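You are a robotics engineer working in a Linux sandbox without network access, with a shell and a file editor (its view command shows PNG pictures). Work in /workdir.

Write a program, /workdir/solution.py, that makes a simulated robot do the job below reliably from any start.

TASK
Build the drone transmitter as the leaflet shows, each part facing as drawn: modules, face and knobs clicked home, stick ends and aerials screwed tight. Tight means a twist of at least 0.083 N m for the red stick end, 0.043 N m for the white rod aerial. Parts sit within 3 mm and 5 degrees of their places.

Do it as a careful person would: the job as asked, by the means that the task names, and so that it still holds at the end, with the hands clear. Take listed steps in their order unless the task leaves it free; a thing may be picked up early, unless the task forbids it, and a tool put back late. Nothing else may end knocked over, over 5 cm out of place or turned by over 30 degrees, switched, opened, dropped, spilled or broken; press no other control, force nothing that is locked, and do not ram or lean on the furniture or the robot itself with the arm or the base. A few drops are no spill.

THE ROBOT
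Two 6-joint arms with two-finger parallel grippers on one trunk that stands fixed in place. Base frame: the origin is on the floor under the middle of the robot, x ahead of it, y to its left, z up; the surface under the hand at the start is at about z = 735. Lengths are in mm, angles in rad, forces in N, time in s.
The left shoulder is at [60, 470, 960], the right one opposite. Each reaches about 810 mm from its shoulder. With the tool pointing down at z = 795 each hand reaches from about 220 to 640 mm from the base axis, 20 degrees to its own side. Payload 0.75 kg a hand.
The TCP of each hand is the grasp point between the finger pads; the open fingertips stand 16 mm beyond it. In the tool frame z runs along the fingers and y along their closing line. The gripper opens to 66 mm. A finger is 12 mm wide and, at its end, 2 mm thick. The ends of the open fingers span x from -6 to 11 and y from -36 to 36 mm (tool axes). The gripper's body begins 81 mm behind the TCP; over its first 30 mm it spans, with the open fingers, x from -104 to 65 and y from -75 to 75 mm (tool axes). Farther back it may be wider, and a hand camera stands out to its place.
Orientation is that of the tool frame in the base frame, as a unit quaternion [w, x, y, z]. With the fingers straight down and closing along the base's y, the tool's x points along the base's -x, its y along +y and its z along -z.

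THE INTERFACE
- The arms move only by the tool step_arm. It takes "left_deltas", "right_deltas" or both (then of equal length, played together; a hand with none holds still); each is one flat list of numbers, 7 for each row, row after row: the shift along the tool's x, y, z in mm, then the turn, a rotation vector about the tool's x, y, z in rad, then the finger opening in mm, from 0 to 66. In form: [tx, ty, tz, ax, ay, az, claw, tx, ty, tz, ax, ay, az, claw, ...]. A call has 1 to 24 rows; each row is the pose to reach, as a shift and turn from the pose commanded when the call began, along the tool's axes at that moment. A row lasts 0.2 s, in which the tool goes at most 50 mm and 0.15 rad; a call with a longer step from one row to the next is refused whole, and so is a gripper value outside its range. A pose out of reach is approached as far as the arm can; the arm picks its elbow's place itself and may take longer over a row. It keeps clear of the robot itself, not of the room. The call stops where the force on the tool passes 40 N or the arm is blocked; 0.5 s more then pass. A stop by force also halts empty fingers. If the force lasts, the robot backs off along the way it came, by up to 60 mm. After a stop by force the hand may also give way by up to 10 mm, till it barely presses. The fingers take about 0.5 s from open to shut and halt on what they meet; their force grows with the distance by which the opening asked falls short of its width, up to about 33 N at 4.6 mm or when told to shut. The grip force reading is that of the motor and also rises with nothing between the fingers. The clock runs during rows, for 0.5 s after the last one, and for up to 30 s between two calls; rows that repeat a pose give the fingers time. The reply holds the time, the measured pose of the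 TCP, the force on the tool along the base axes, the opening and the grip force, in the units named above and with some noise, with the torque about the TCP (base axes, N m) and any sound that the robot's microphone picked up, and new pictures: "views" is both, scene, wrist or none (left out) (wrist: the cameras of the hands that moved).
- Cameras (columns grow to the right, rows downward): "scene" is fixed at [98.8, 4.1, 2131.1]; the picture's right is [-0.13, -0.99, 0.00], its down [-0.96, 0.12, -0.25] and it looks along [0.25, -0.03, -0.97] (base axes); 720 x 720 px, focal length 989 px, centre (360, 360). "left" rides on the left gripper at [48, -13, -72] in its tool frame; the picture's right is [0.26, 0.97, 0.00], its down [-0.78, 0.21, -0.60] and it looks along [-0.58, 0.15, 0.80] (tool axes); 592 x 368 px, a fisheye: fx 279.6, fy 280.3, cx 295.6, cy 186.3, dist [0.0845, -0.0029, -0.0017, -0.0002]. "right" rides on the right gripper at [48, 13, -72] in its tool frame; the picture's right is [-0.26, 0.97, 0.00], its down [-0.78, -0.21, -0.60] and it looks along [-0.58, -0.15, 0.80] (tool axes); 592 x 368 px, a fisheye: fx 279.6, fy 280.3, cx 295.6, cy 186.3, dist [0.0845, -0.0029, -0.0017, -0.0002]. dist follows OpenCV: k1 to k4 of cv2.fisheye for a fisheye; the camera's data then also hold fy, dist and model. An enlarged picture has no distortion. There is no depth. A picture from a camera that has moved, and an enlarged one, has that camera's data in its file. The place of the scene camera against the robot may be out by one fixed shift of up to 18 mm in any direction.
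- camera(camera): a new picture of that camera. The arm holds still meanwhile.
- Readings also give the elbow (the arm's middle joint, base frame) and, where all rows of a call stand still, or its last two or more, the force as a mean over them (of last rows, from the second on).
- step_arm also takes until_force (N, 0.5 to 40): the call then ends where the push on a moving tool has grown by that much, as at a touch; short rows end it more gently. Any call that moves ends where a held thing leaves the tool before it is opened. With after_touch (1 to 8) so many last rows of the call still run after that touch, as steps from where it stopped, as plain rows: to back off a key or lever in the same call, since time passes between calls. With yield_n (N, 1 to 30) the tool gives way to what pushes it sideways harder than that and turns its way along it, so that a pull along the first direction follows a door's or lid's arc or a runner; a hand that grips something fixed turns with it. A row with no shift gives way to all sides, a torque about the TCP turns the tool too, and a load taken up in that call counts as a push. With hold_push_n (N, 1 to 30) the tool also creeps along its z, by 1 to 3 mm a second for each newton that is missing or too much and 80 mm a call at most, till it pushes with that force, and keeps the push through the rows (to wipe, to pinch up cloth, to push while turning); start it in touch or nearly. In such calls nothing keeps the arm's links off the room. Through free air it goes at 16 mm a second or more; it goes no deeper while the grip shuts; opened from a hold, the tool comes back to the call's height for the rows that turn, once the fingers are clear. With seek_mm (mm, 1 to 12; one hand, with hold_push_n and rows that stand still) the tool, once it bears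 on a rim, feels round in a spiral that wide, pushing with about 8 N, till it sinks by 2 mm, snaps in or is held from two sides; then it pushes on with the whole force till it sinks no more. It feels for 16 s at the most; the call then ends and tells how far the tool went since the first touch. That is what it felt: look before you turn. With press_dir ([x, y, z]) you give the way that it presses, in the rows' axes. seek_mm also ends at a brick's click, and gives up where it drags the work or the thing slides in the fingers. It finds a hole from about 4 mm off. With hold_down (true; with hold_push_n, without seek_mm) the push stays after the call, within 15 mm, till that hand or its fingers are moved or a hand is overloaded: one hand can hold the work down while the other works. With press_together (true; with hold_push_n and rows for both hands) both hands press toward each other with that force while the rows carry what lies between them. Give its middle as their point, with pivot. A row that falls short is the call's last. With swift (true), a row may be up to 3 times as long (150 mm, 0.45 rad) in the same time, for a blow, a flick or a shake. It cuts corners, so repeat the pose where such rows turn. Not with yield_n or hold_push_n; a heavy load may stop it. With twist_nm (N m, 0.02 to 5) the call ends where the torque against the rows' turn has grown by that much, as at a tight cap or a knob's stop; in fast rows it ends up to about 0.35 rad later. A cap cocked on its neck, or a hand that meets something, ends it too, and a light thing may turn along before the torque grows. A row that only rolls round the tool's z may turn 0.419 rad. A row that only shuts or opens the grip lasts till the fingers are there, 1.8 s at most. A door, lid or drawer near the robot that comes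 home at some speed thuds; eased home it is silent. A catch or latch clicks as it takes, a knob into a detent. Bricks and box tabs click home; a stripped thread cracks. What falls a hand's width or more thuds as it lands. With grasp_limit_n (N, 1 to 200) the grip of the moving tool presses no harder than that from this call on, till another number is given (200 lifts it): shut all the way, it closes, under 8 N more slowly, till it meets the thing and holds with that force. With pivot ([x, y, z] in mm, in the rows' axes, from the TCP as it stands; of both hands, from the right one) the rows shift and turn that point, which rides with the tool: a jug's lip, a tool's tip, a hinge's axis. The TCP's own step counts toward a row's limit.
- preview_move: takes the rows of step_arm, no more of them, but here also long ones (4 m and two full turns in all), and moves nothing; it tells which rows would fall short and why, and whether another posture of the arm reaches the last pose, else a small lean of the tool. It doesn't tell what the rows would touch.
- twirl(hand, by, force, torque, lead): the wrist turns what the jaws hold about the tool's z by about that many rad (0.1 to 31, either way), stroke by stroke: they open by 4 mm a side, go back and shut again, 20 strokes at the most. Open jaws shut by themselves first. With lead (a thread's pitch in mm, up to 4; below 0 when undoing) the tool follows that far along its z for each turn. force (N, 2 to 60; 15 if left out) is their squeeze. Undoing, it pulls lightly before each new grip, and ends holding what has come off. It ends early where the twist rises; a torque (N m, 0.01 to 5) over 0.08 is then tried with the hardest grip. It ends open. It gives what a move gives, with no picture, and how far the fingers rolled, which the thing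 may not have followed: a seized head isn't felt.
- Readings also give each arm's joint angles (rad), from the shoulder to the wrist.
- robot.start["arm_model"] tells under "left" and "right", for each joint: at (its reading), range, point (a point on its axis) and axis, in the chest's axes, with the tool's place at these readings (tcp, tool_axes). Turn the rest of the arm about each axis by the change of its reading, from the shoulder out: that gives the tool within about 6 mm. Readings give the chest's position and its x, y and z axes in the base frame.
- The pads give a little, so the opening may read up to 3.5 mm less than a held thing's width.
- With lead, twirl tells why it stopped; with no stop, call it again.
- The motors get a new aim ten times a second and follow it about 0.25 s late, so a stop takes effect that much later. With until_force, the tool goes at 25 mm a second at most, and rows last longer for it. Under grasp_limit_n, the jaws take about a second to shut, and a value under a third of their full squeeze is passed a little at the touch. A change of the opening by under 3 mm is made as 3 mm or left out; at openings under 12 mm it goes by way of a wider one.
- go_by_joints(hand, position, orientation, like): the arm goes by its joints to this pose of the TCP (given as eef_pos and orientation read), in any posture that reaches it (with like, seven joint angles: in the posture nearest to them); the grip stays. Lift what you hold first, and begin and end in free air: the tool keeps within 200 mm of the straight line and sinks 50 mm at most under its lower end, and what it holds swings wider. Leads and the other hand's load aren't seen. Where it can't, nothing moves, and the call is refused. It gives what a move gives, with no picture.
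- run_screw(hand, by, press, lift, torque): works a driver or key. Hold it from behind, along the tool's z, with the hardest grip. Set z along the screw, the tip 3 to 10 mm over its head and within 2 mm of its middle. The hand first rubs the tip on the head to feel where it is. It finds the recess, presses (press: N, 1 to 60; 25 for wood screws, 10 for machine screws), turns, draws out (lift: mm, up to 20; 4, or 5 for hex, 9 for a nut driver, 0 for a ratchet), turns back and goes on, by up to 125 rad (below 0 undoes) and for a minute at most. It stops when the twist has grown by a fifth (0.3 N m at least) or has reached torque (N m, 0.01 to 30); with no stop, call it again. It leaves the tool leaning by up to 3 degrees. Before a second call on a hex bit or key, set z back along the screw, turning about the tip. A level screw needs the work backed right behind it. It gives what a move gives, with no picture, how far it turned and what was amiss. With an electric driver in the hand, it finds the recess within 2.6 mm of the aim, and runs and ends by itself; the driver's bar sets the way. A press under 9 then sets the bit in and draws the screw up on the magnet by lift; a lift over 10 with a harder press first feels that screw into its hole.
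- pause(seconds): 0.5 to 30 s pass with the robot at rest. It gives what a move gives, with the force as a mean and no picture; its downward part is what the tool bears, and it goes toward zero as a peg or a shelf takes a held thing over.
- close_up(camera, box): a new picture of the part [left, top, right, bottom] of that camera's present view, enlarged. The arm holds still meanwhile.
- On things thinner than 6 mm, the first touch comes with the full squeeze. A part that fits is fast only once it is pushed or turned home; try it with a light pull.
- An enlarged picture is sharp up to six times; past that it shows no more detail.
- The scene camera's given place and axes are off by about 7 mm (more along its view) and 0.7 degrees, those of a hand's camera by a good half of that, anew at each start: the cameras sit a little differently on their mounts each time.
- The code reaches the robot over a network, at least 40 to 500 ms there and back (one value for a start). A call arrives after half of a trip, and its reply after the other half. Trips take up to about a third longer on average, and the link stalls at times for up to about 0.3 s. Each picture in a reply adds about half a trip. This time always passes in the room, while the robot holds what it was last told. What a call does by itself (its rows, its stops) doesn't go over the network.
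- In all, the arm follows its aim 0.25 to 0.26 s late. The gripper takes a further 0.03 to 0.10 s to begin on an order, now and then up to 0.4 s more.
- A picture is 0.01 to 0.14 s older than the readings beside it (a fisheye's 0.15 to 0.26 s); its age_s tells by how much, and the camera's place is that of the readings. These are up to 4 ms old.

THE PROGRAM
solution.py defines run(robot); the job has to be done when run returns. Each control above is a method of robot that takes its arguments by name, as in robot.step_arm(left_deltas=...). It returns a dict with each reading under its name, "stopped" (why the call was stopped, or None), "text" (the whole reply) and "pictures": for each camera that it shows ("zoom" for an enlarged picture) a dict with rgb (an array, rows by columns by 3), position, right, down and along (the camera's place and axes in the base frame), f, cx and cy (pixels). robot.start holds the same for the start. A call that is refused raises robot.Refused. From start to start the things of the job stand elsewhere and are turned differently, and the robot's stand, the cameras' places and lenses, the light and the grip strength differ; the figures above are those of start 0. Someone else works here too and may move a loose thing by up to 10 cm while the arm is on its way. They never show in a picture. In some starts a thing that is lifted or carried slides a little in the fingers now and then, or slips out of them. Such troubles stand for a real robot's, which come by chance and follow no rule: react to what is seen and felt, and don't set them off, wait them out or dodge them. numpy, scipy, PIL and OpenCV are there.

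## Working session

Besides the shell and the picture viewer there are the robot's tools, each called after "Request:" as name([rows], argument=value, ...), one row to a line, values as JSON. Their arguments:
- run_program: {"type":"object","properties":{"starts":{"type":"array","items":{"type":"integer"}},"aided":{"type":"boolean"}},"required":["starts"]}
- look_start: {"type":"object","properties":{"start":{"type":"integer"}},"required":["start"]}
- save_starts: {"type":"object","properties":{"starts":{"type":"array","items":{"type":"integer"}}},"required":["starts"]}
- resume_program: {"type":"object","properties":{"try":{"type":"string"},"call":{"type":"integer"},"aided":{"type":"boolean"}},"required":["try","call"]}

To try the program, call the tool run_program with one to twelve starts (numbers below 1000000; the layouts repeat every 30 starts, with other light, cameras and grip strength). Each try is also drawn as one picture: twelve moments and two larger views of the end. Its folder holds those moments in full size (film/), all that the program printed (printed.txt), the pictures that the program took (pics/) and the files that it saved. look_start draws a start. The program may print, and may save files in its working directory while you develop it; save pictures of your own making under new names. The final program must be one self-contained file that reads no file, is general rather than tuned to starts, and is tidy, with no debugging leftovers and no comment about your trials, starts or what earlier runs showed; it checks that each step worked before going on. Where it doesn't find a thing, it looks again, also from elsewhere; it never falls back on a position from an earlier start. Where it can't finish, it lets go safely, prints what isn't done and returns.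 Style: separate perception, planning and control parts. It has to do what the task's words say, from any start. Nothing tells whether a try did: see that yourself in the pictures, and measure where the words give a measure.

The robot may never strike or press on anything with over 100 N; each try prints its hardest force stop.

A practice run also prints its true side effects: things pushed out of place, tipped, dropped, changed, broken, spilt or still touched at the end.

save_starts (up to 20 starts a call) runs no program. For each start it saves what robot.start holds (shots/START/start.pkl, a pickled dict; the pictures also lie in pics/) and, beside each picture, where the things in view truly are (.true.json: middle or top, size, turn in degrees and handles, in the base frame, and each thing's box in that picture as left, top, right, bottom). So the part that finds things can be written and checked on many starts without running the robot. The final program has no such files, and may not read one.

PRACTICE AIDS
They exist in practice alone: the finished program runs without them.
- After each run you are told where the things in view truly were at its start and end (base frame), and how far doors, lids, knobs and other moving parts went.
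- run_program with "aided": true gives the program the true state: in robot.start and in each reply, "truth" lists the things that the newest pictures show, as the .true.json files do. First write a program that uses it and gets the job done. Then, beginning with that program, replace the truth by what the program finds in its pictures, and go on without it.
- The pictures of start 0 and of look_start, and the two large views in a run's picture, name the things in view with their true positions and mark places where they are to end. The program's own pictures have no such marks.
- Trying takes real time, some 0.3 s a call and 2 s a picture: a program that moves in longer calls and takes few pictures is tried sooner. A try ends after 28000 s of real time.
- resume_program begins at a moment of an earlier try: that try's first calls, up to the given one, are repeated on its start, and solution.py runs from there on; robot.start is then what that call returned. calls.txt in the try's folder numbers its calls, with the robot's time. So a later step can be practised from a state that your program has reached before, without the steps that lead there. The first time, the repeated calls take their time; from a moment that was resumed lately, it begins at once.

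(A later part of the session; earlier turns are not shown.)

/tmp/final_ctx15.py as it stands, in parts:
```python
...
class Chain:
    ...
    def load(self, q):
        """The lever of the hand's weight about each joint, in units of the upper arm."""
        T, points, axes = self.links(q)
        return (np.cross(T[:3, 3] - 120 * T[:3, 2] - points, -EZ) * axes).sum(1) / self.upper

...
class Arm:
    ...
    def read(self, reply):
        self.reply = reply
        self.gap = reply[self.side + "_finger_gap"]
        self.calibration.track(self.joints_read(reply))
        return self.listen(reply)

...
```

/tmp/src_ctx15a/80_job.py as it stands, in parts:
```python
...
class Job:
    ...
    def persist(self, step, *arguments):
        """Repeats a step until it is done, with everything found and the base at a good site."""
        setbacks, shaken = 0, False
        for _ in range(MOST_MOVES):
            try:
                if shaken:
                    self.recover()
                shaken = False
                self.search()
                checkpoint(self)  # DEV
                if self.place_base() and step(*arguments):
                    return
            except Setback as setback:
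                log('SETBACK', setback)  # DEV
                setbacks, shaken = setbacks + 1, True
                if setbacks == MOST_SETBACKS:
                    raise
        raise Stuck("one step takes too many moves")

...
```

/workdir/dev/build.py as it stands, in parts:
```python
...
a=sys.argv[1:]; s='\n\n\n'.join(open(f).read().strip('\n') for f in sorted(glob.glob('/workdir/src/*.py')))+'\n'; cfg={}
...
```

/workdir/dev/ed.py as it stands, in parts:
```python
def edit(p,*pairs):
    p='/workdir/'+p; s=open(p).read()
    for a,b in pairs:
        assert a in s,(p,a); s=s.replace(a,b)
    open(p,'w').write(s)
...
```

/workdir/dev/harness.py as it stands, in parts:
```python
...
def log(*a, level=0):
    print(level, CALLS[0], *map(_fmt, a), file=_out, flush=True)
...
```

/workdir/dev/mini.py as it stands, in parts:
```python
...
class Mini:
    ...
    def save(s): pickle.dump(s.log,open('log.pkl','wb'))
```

View /workdir/runs/058_start290/film.png

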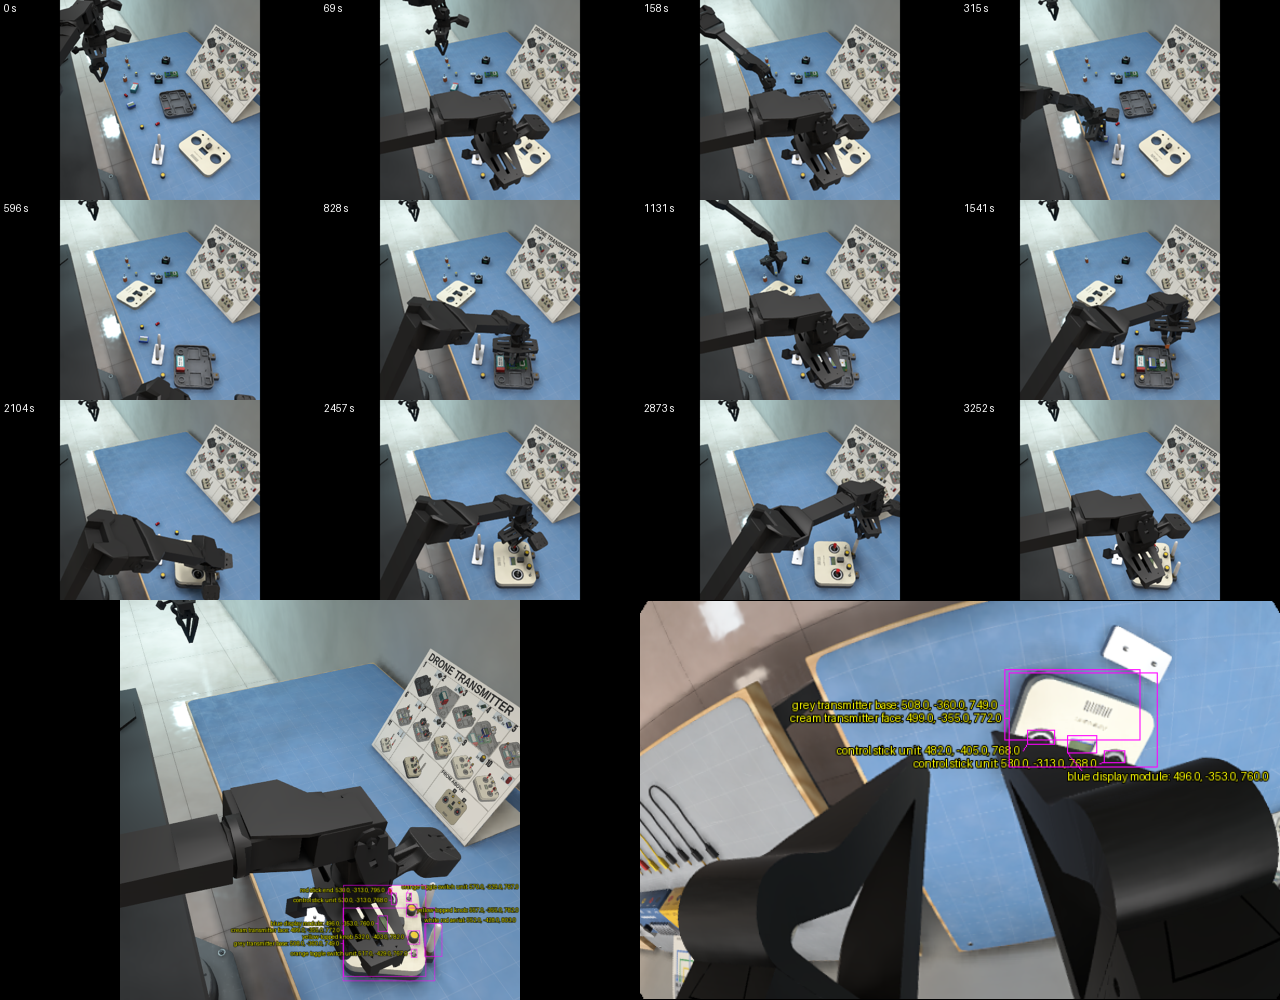

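```bash
cd /workdir && cat > dev/ends.py <<'EOF'
import sys,glob,json,os
from PIL import Image,ImageDraw
runs=sorted(glob.glob('/workdir/runs/%s_*'%sys.argv[1]),key=lambda p:int(p.split('start')[-1]))
S=400; sheet=Image.new('RGB',(4*S,3*S))
for k,run in enumerate(runs):
    im=Image.open(sorted(glob.glob(run+'/film/*.png'))[-1]).convert('RGB'); im=im.resize((S,S),Image.LANCZOS)
    ImageDraw.Draw(im).text((4,4),run.split('_')[-1],fill=(255,255,0)); sheet.paste(im,(k%4*S,k//4*S))
sheet.save('/tmp/ends.png')
sheet=Image.new('RGB',(4*S,3*S))
for k,run in enumerate(runs):
    pics=sorted(glob.glob(run+'/pics/*_zoom.json'),key=lambda p:int(os.path.basename(p).split('_')[0]))
    wide=[]
    for p in pics[-30:]:
        d=json.load(open(p)); f=d.get('f') or d.get('focal_length') or d.get('fx')
        wide.append((p,f,d['position'][2]))
    f0=min(f for _,f,_ in wide); cand=[w for w in wide[-19:] if w[1]<f0*1.05]
    p=max(cand,key=lambda w:w[2])[0]
    im=Image.open(p[:-5]+'.png').convert('RGB'); im.thumbnail((S,S),Image.LANCZOS)
    ImageDraw.Draw(im).text((4,4),run.split('_')[-1]+' '+os.path.basename(p),fill=(255,255,0)); sheet.paste(im,(k%4*S,k//4*S))
sheet.save('/tmp/ends2.png')
EOF
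head -c 500 runs/058_start290/pics/992_zoom.json; echo; python3 dev/ends.py 058; for r in runs/058_*; do echo $r $(cut -d' ' -f4- $r/calls.txt | sort | uniq -c | sort -rn | awk '{printf "%s ", $0}' | cut -c1-150); done
```

```text
{"position": [451.2, 500.0, 858.4], "right": [0.9077, 0.4135, -0.0724], "down": [0.2884, -0.489, 0.8233], "along": [0.305, -0.7681, -0.563], "f": 1266.8, "cx": 306.3, "cy": 647.2, "age_s": 0.176}
runs/058_start290 1303 step_arm 458 close_up 108 go_by_joints
runs/058_start291 1199 step_arm 442 close_up 105 go_by_joints
runs/058_start292 1239 step_arm 449 close_up 107 go_by_joints
runs/058_start293 1282 step_arm 476 close_up 112 go_by_joints
runs/058_start294 1280 step_arm 493 close_up 124 go_by_joints
runs/058_start295 1061 step_arm 413 close_up 92 go_by_joints
runs/058_start296 1130 step_arm 438 close_up 105 go_by_joints
runs/058_start297 1131 step_arm 433 close_up 102 go_by_joints
runs/058_start298 1235 step_arm 435 close_up 102 go_by_joints
runs/058_start299 1219 step_arm 448 close_up 106 go_by_joints
runs/058_start300 1252 step_arm 455 close_up 105 go_by_joints
runs/058_start301 1145 step_arm 417 close_up 94 go_by_jointsTraceback (most recent call last):
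  File "/workdir/dev/ends.py", line 17, in <module>
    p=max(cand,key=lambda w:w[2])[0]
      ~~~^^^^^^^^^^^^^^^^^^^^^^^^
ValueError: max() iterable argument is empty
```

```bash
cd /workdir && python3 - <<'EOF'
import glob,json,os
pics=sorted(glob.glob('/workdir/runs/058_start290/pics/*_zoom.json'),key=lambda p:int(os.path.basename(p).split('_')[0]))
print(len(pics))
for p in pics[-26:]:
    d=json.load(open(p)); print(os.path.basename(p),d['f'],d['position'])
EOF
```

```text
458
1830_zoom.json 1386.0 [371.0, -254.5, 935.1]
1836_zoom.json 692.3 [370.9, -255.5, 917.0]
1839_zoom.json 290.7 [508.4, -415.5, 939.2]
1840_zoom.json 300.9 [508.4, -415.5, 939.2]
1842_zoom.json 290.7 [508.1, -415.8, 902.1]
1844_zoom.json 515.0 [507.7, -415.5, 899.9]
1863_zoom.json 290.7 [604.0, -409.6, 953.5]
1864_zoom.json 813.4 [604.1, -409.6, 954.0]
1868_zoom.json 290.7 [508.4, -415.8, 962.0]
1869_zoom.json 358.0 [508.4, -415.9, 962.1]
1872_zoom.json 290.7 [598.3, -452.5, 896.0]
1873_zoom.json 292.2 [598.4, -452.5, 896.1]
1880_zoom.json 290.7 [597.5, -455.0, 891.8]
1881_zoom.json 285.1 [597.6, -455.0, 891.9]
1889_zoom.json 290.7 [597.8, -453.6, 892.9]
1890_zoom.json 288.7 [597.9, -453.6, 893.0]
1897_zoom.json 290.7 [596.9, -453.7, 891.3]
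1898_zoom.json 286.1 [597.2, -453.5, 891.5]
1908_zoom.json 290.7 [596.7, -454.6, 891.1]
1909_zoom.json 286.9 [596.6, -454.6, 891.0]
1918_zoom.json 290.7 [593.7, -457.3, 888.6]
1919_zoom.json 277.9 [593.7, -457.3, 888.6]
1926_zoom.json 290.7 [593.9, -456.1, 887.1]
1927_zoom.json 282.4 [593.9, -456.2, 887.1]
1933_zoom.json 290.7 [502.6, -424.2, 887.9]
1934_zoom.json 186.4 [502.6, -424.2, 888.0]
```

View /tmp/ends.png

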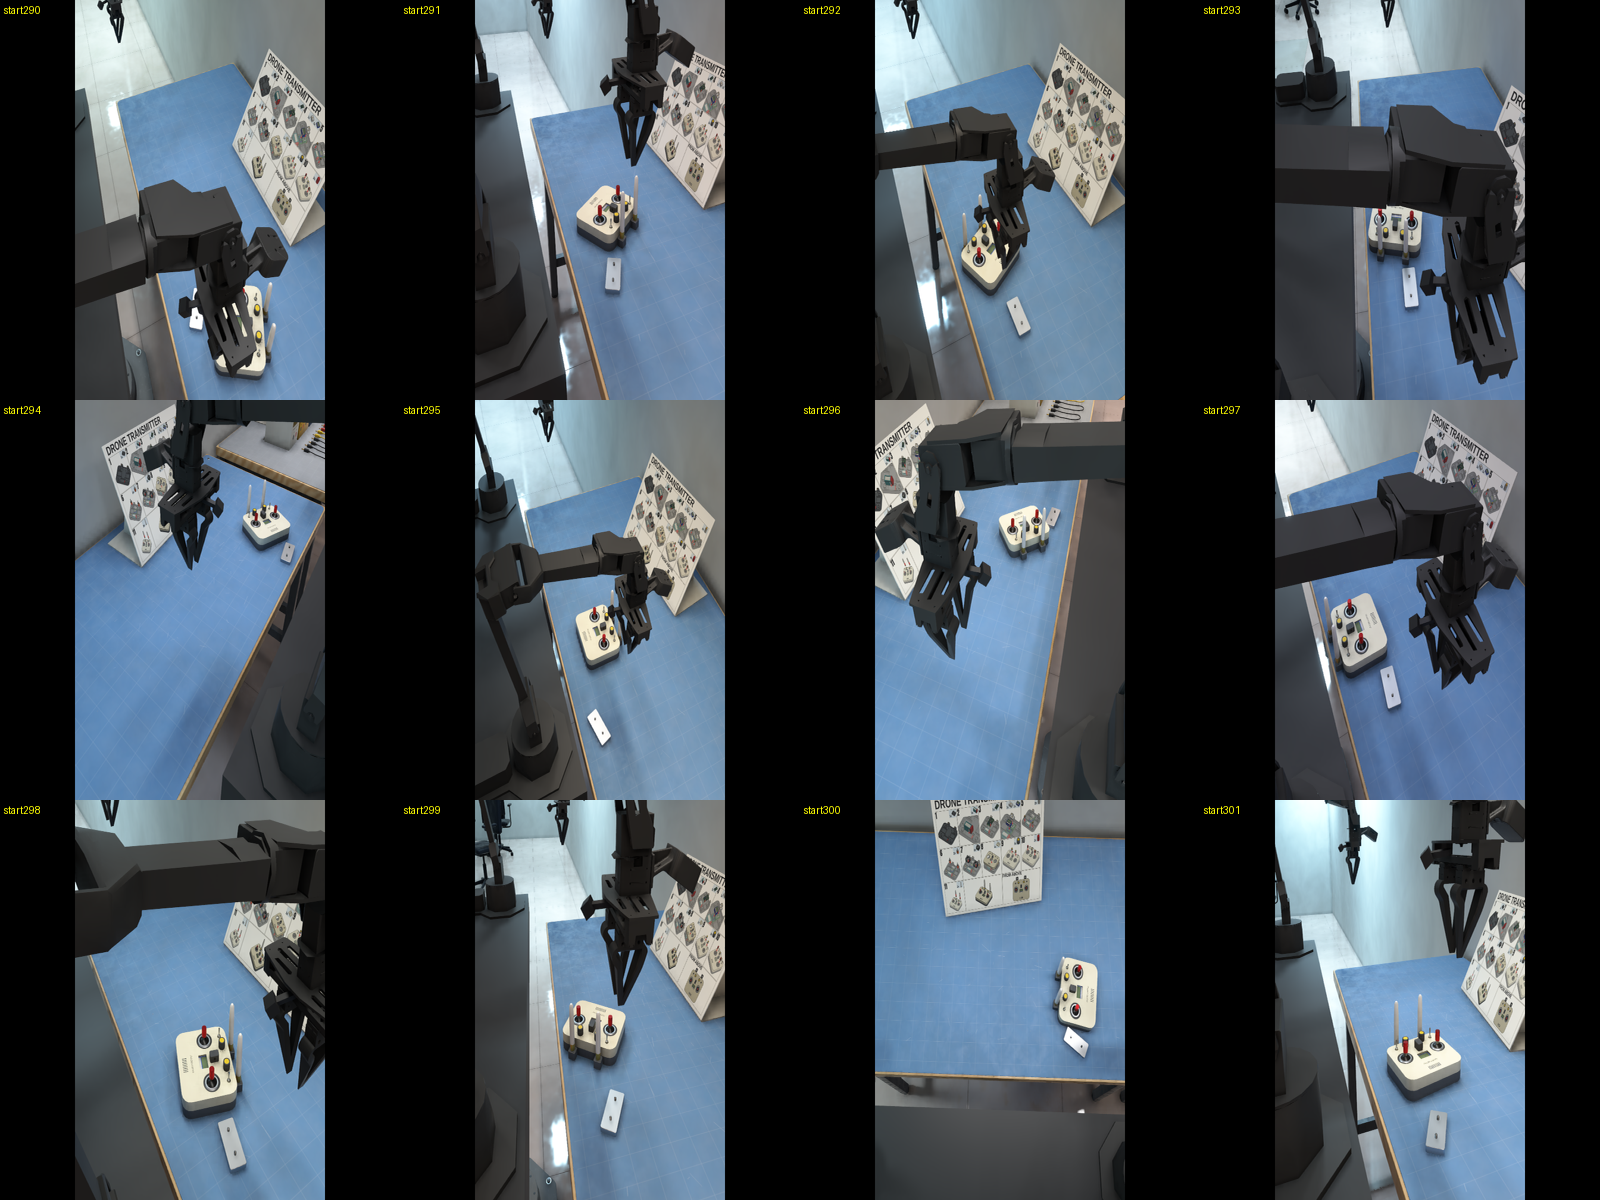

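```bash
cd /workdir && python3 - <<'EOF'
exec(open('dev/ed.py').read())
edit('/workdir/src/80_job.py',("""                log('SETBACK', setback)  # DEV
""","""                log('SETBACK', setback)  # DEV
                print(f"Setback: {setback}.")
"""))
EOF
python3 dev/build.py --final && diff /tmp/final_ctx15.py solution.py; cp solution.py /tmp/final_ctx15b.py
cat > dev/seatcheck.py <<'EOF'
import sys,numpy as np
# stdin: one line a start: "start bx by yaw | k x y z yaw | ..." ; k: b board, a battery, s stick, t toggle, m motor, d display, r radio, f face, c cap, k knob, e aerial
REF=dict(b=[(0,3.5,749)],a=[(0,-57,753)],s=[(52,-2.5,768),(-52,-2.5,768)],t=[(56,40,767),(-56,40,767)],m=[(56,-53.5,754),(-56,-53.5,754)],d=[(0,-14.5,760)],r=[(0,22.5,759)],f=[(0,-10.5,772)],c=[(52,-2.5,795),(-52,-2.5,795)],k=[(27,41.5,782),(-27,41.5,782)],e=[(40,70.5,803),(-40,70.5,803)])
SYM=dict(b=360,a=360,s=180,t=180,d=360,r=180,f=360)
for line in sys.stdin:
    head,*parts=line.split('|'); st,bx,by,yaw=map(float,head.split()); c,s=np.cos(np.radians(yaw)),np.sin(np.radians(yaw)); worst=(0,''); wz=0; wa=0
    for p in parts:
        k,*v=p.split(); x,y,z,*a=map(float,v); l=np.array([c*(x-bx)+s*(y-by),-s*(x-bx)+c*(y-by)])
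        e=min(np.hypot(*(l-r[:2])) for r in REF[k]); worst=max(worst,(round(float(e),1),k)); wz=max(wz,abs(z-REF[k][0][2]))
        if k in SYM: wa=max(wa,abs((a[0]-yaw+SYM[k]/2)%SYM[k]-SYM[k]/2))
    print(int(st),len(parts),'parts; worst across',worst,'height',wz,'turn',wa)
EOF
python3 dev/seatcheck.py <<'EOF'
290 508 -360 -118|b 512 -362 749 -118|a 458 -333 753 -118|s 530 -313 768 -118|t 570 -329 767 62|m 487 -286 754|s 482 -405 768 62|t 517 -429 767 -118|d 496 -353 760 -118|r 528 -371 759 62|f 499 -355 772 -118|c 482 -405 795|k 557 -355 782|e 552 -428 803|c 530 -313 795|k 532 -403 782
291 416 -189 -144|b 418 -191 749 -144|a 383 -142 753 -144|s 373 -217 768 36|t 395 -254 767 36|m 340 -178 754|s 457 -156 768 -144|t 486 -189 767 -144|m 431 -112 754|d 408 -177 760 -144|r 429 -207 759 36|f 410 -180 772 -144|c 457 -156 795|k 462 -206 782|e 425 -269 803|c 373 -217 795
292 429 -191 28|b 428 -188 749 28|a 456 -242 753 28|s 385 -218 768 -152|t 361 -182 767 28|m 504 -212 754|s 477 -169 768 28|t 460 -129 767 28|m 405 -265 754|d 436 -204 760 28|r 419 -172 759 -152|f 434 -200 772 28|c 477 -169 795|k 434 -142 782|e 432 -110 803|c 385 -218 795
293 315 -36 165|b 315 -39 749 165|a 331 20 753 165|s 266 -20 768 165|t 359 -90 767 165|m 276 31 754|s 366 -47 768 -15|t 251 -60 767 165|m 383 2 754|d 319 -22 760 165|r 310 -58 759 -15|f 318 -26 772 165|c 266 -20 795|k 279 -69 782|e 258 -93 803|c 366 -47 795
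294 441 -169 -117|b 444 -170 749 -117|a 390 -143 753 -117|s 415 -214 768 63|t 503 -137 767 -117|m 368 -194 754|s 462 -121 768 63|t 452 -237 767 -117|d 428 -162 760 -117|r 461 -178 759 -117|f 432 -164 772 -117|c 462 -121 795|k 491 -163 782|e 486 -236 803|c 415 -214 795|k 466 -211 782
295 379 -184 -90|b 383 -184 749 -90|a 322 -184 753 -90|s 376 -132 768 90|t 419 -240 767 91|m 326 -240 754|s 376 -236 768 90|t 419 -128 767 90|d 365 -184 760 -90|r 402 -184 759 90|f 368 -184 772 -90|c 376 -132 795|k 420 -157 782|e 449 -144 803|c 376 -236 795|k 420 -211 782
296 387 -163 41|b 384 -160 749 41|a 424 -206 753 41|s 349 -199 768 -139|t 318 -169 767 -139|m 464 -166 754|s 428 -130 768 41|t 403 -95 767 41|m 379 -240 754|d 396 -174 760 41|r 372 -146 759 -139|f 394 -170 772 41|c 349 -199 795|k 339 -148 782|e 371 -83 803|c 428 -130 795
297 300 -108 89|b 297 -108 749 89|a 357 -109 753 89|s 302 -160 768 90|t 259 -164 767 89|m 353 -165 754|s 303 -56 768 89|t 260 -52 767 89|m 354 -53 754|d 315 -108 760 89|r 278 -108 759 89|f 310 -108 772 89|c 303 -56 795|k 258 -135 782|e 230 -68 803|c 302 -160 795
298 385 -161 -110|b 388 -162 749 -110|a 331 -142 753 -110|s 400 -111 768 70|t 442 -122 767 70|s 365 -209 768 -110|t 404 -227 767 70|m 316 -195 754|d 371 -156 760 -110|r 406 -169 759 70|f 375 -158 772 -109|c 400 -111 795|k 433 -149 782|e 438 -223 803|c 365 -209 795|k 415 -200 782
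299 371 -161 147|b 369 -163 749 147|a 402 -112 753 147|s 416 -186 768 147|t 396 -224 767 148|m 353 -85 754|s 329 -130 768 147|m 447 -145 754|d 379 -148 760 147|r 359 -179 759 147|f 377 -152 772 147|c 329 -130 795|k 326 -181 782|e 299 -198 803|c 416 -186 795|k 371 -210 782
300 474 -340 -9|b 475 -336 749 -9|a 465 -396 753 -9|s 423 -333 768 171|t 536 -309 767 171|m 521 -401 754|s 525 -351 768 -9|t 425 -291 767 -9|m 410 -383 754|d 472 -354 760 -10|r 478 -318 759 -9|f 472 -350 772 -9|c 423 -333 795|k 507 -303 782|e 525 -277 803|c 525 -351 795
301 407 -206 10|a 418 -262 753 10|s 356 -218 768 -169|t 455 -156 767 -170|m 472 -248 754|s 459 -199 768 -170|t 345 -176 767 11|m 362 -269 754|d 410 -220 760 10|r 403 -184 759 -170|f 409 -216 772 10|c 459 -199 795|k 373 -170 782|e 433 -130 803|c 356 -218 795|k 426 -161 782
EOF
```

```text
2793 lines {}
290 15 parts; worst across (1.0, 'b') height 0 turn 0
291 15 parts; worst across (1.4, 'm') height 0 turn 0
292 15 parts; worst across (1.0, 'r') height 0 turn 0
293 15 parts; worst across (1.6, 'a') height 0 turn 0
294 15 parts; worst across (1.2, 'r') height 0 turn 0
295 15 parts; worst across (0.5, 's') height 0 turn 1.0
296 15 parts; worst across (1.4, 'k') height 0 turn 0
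297 15 parts; worst across (1.2, 't') height 0 turn 1.0
298 15 parts; worst across (0.9, 'k') height 0 turn 1.0
299 15 parts; worst across (1.6, 'm') height 0 turn 1.0
300 15 parts; worst across (1.5, 's') height 0 turn 1.0
301 15 parts; worst across (1.2, 'e') height 0 turn 1.0
Traceback (most recent call last):
  File "<stdin>", line 2, in <module>
  File "<string>", line 2, in edit
FileNotFoundError: [Errno 2] No such file or directory: '/workdir//workdir/src/80_job.py'
```

```bash
cd /workdir && python3 - <<'EOF'
exec(open('dev/ed.py').read())
edit('src/80_job.py',("""                log('SETBACK', setback)  # DEV
""","""                log('SETBACK', setback)  # DEV
                print(f"Setback: {setback}.")
"""))
EOF
python3 dev/build.py --final && diff /tmp/final_ctx15.py solution.py; cp solution.py /tmp/final_ctx15b.py; md5sum solution.py
```

```text
2794 lines {}
2763a2764
>                 print(f"Setback: {setback}.")
180e3d4f336c62320bc6da80b93d9f4b  solution.py
```

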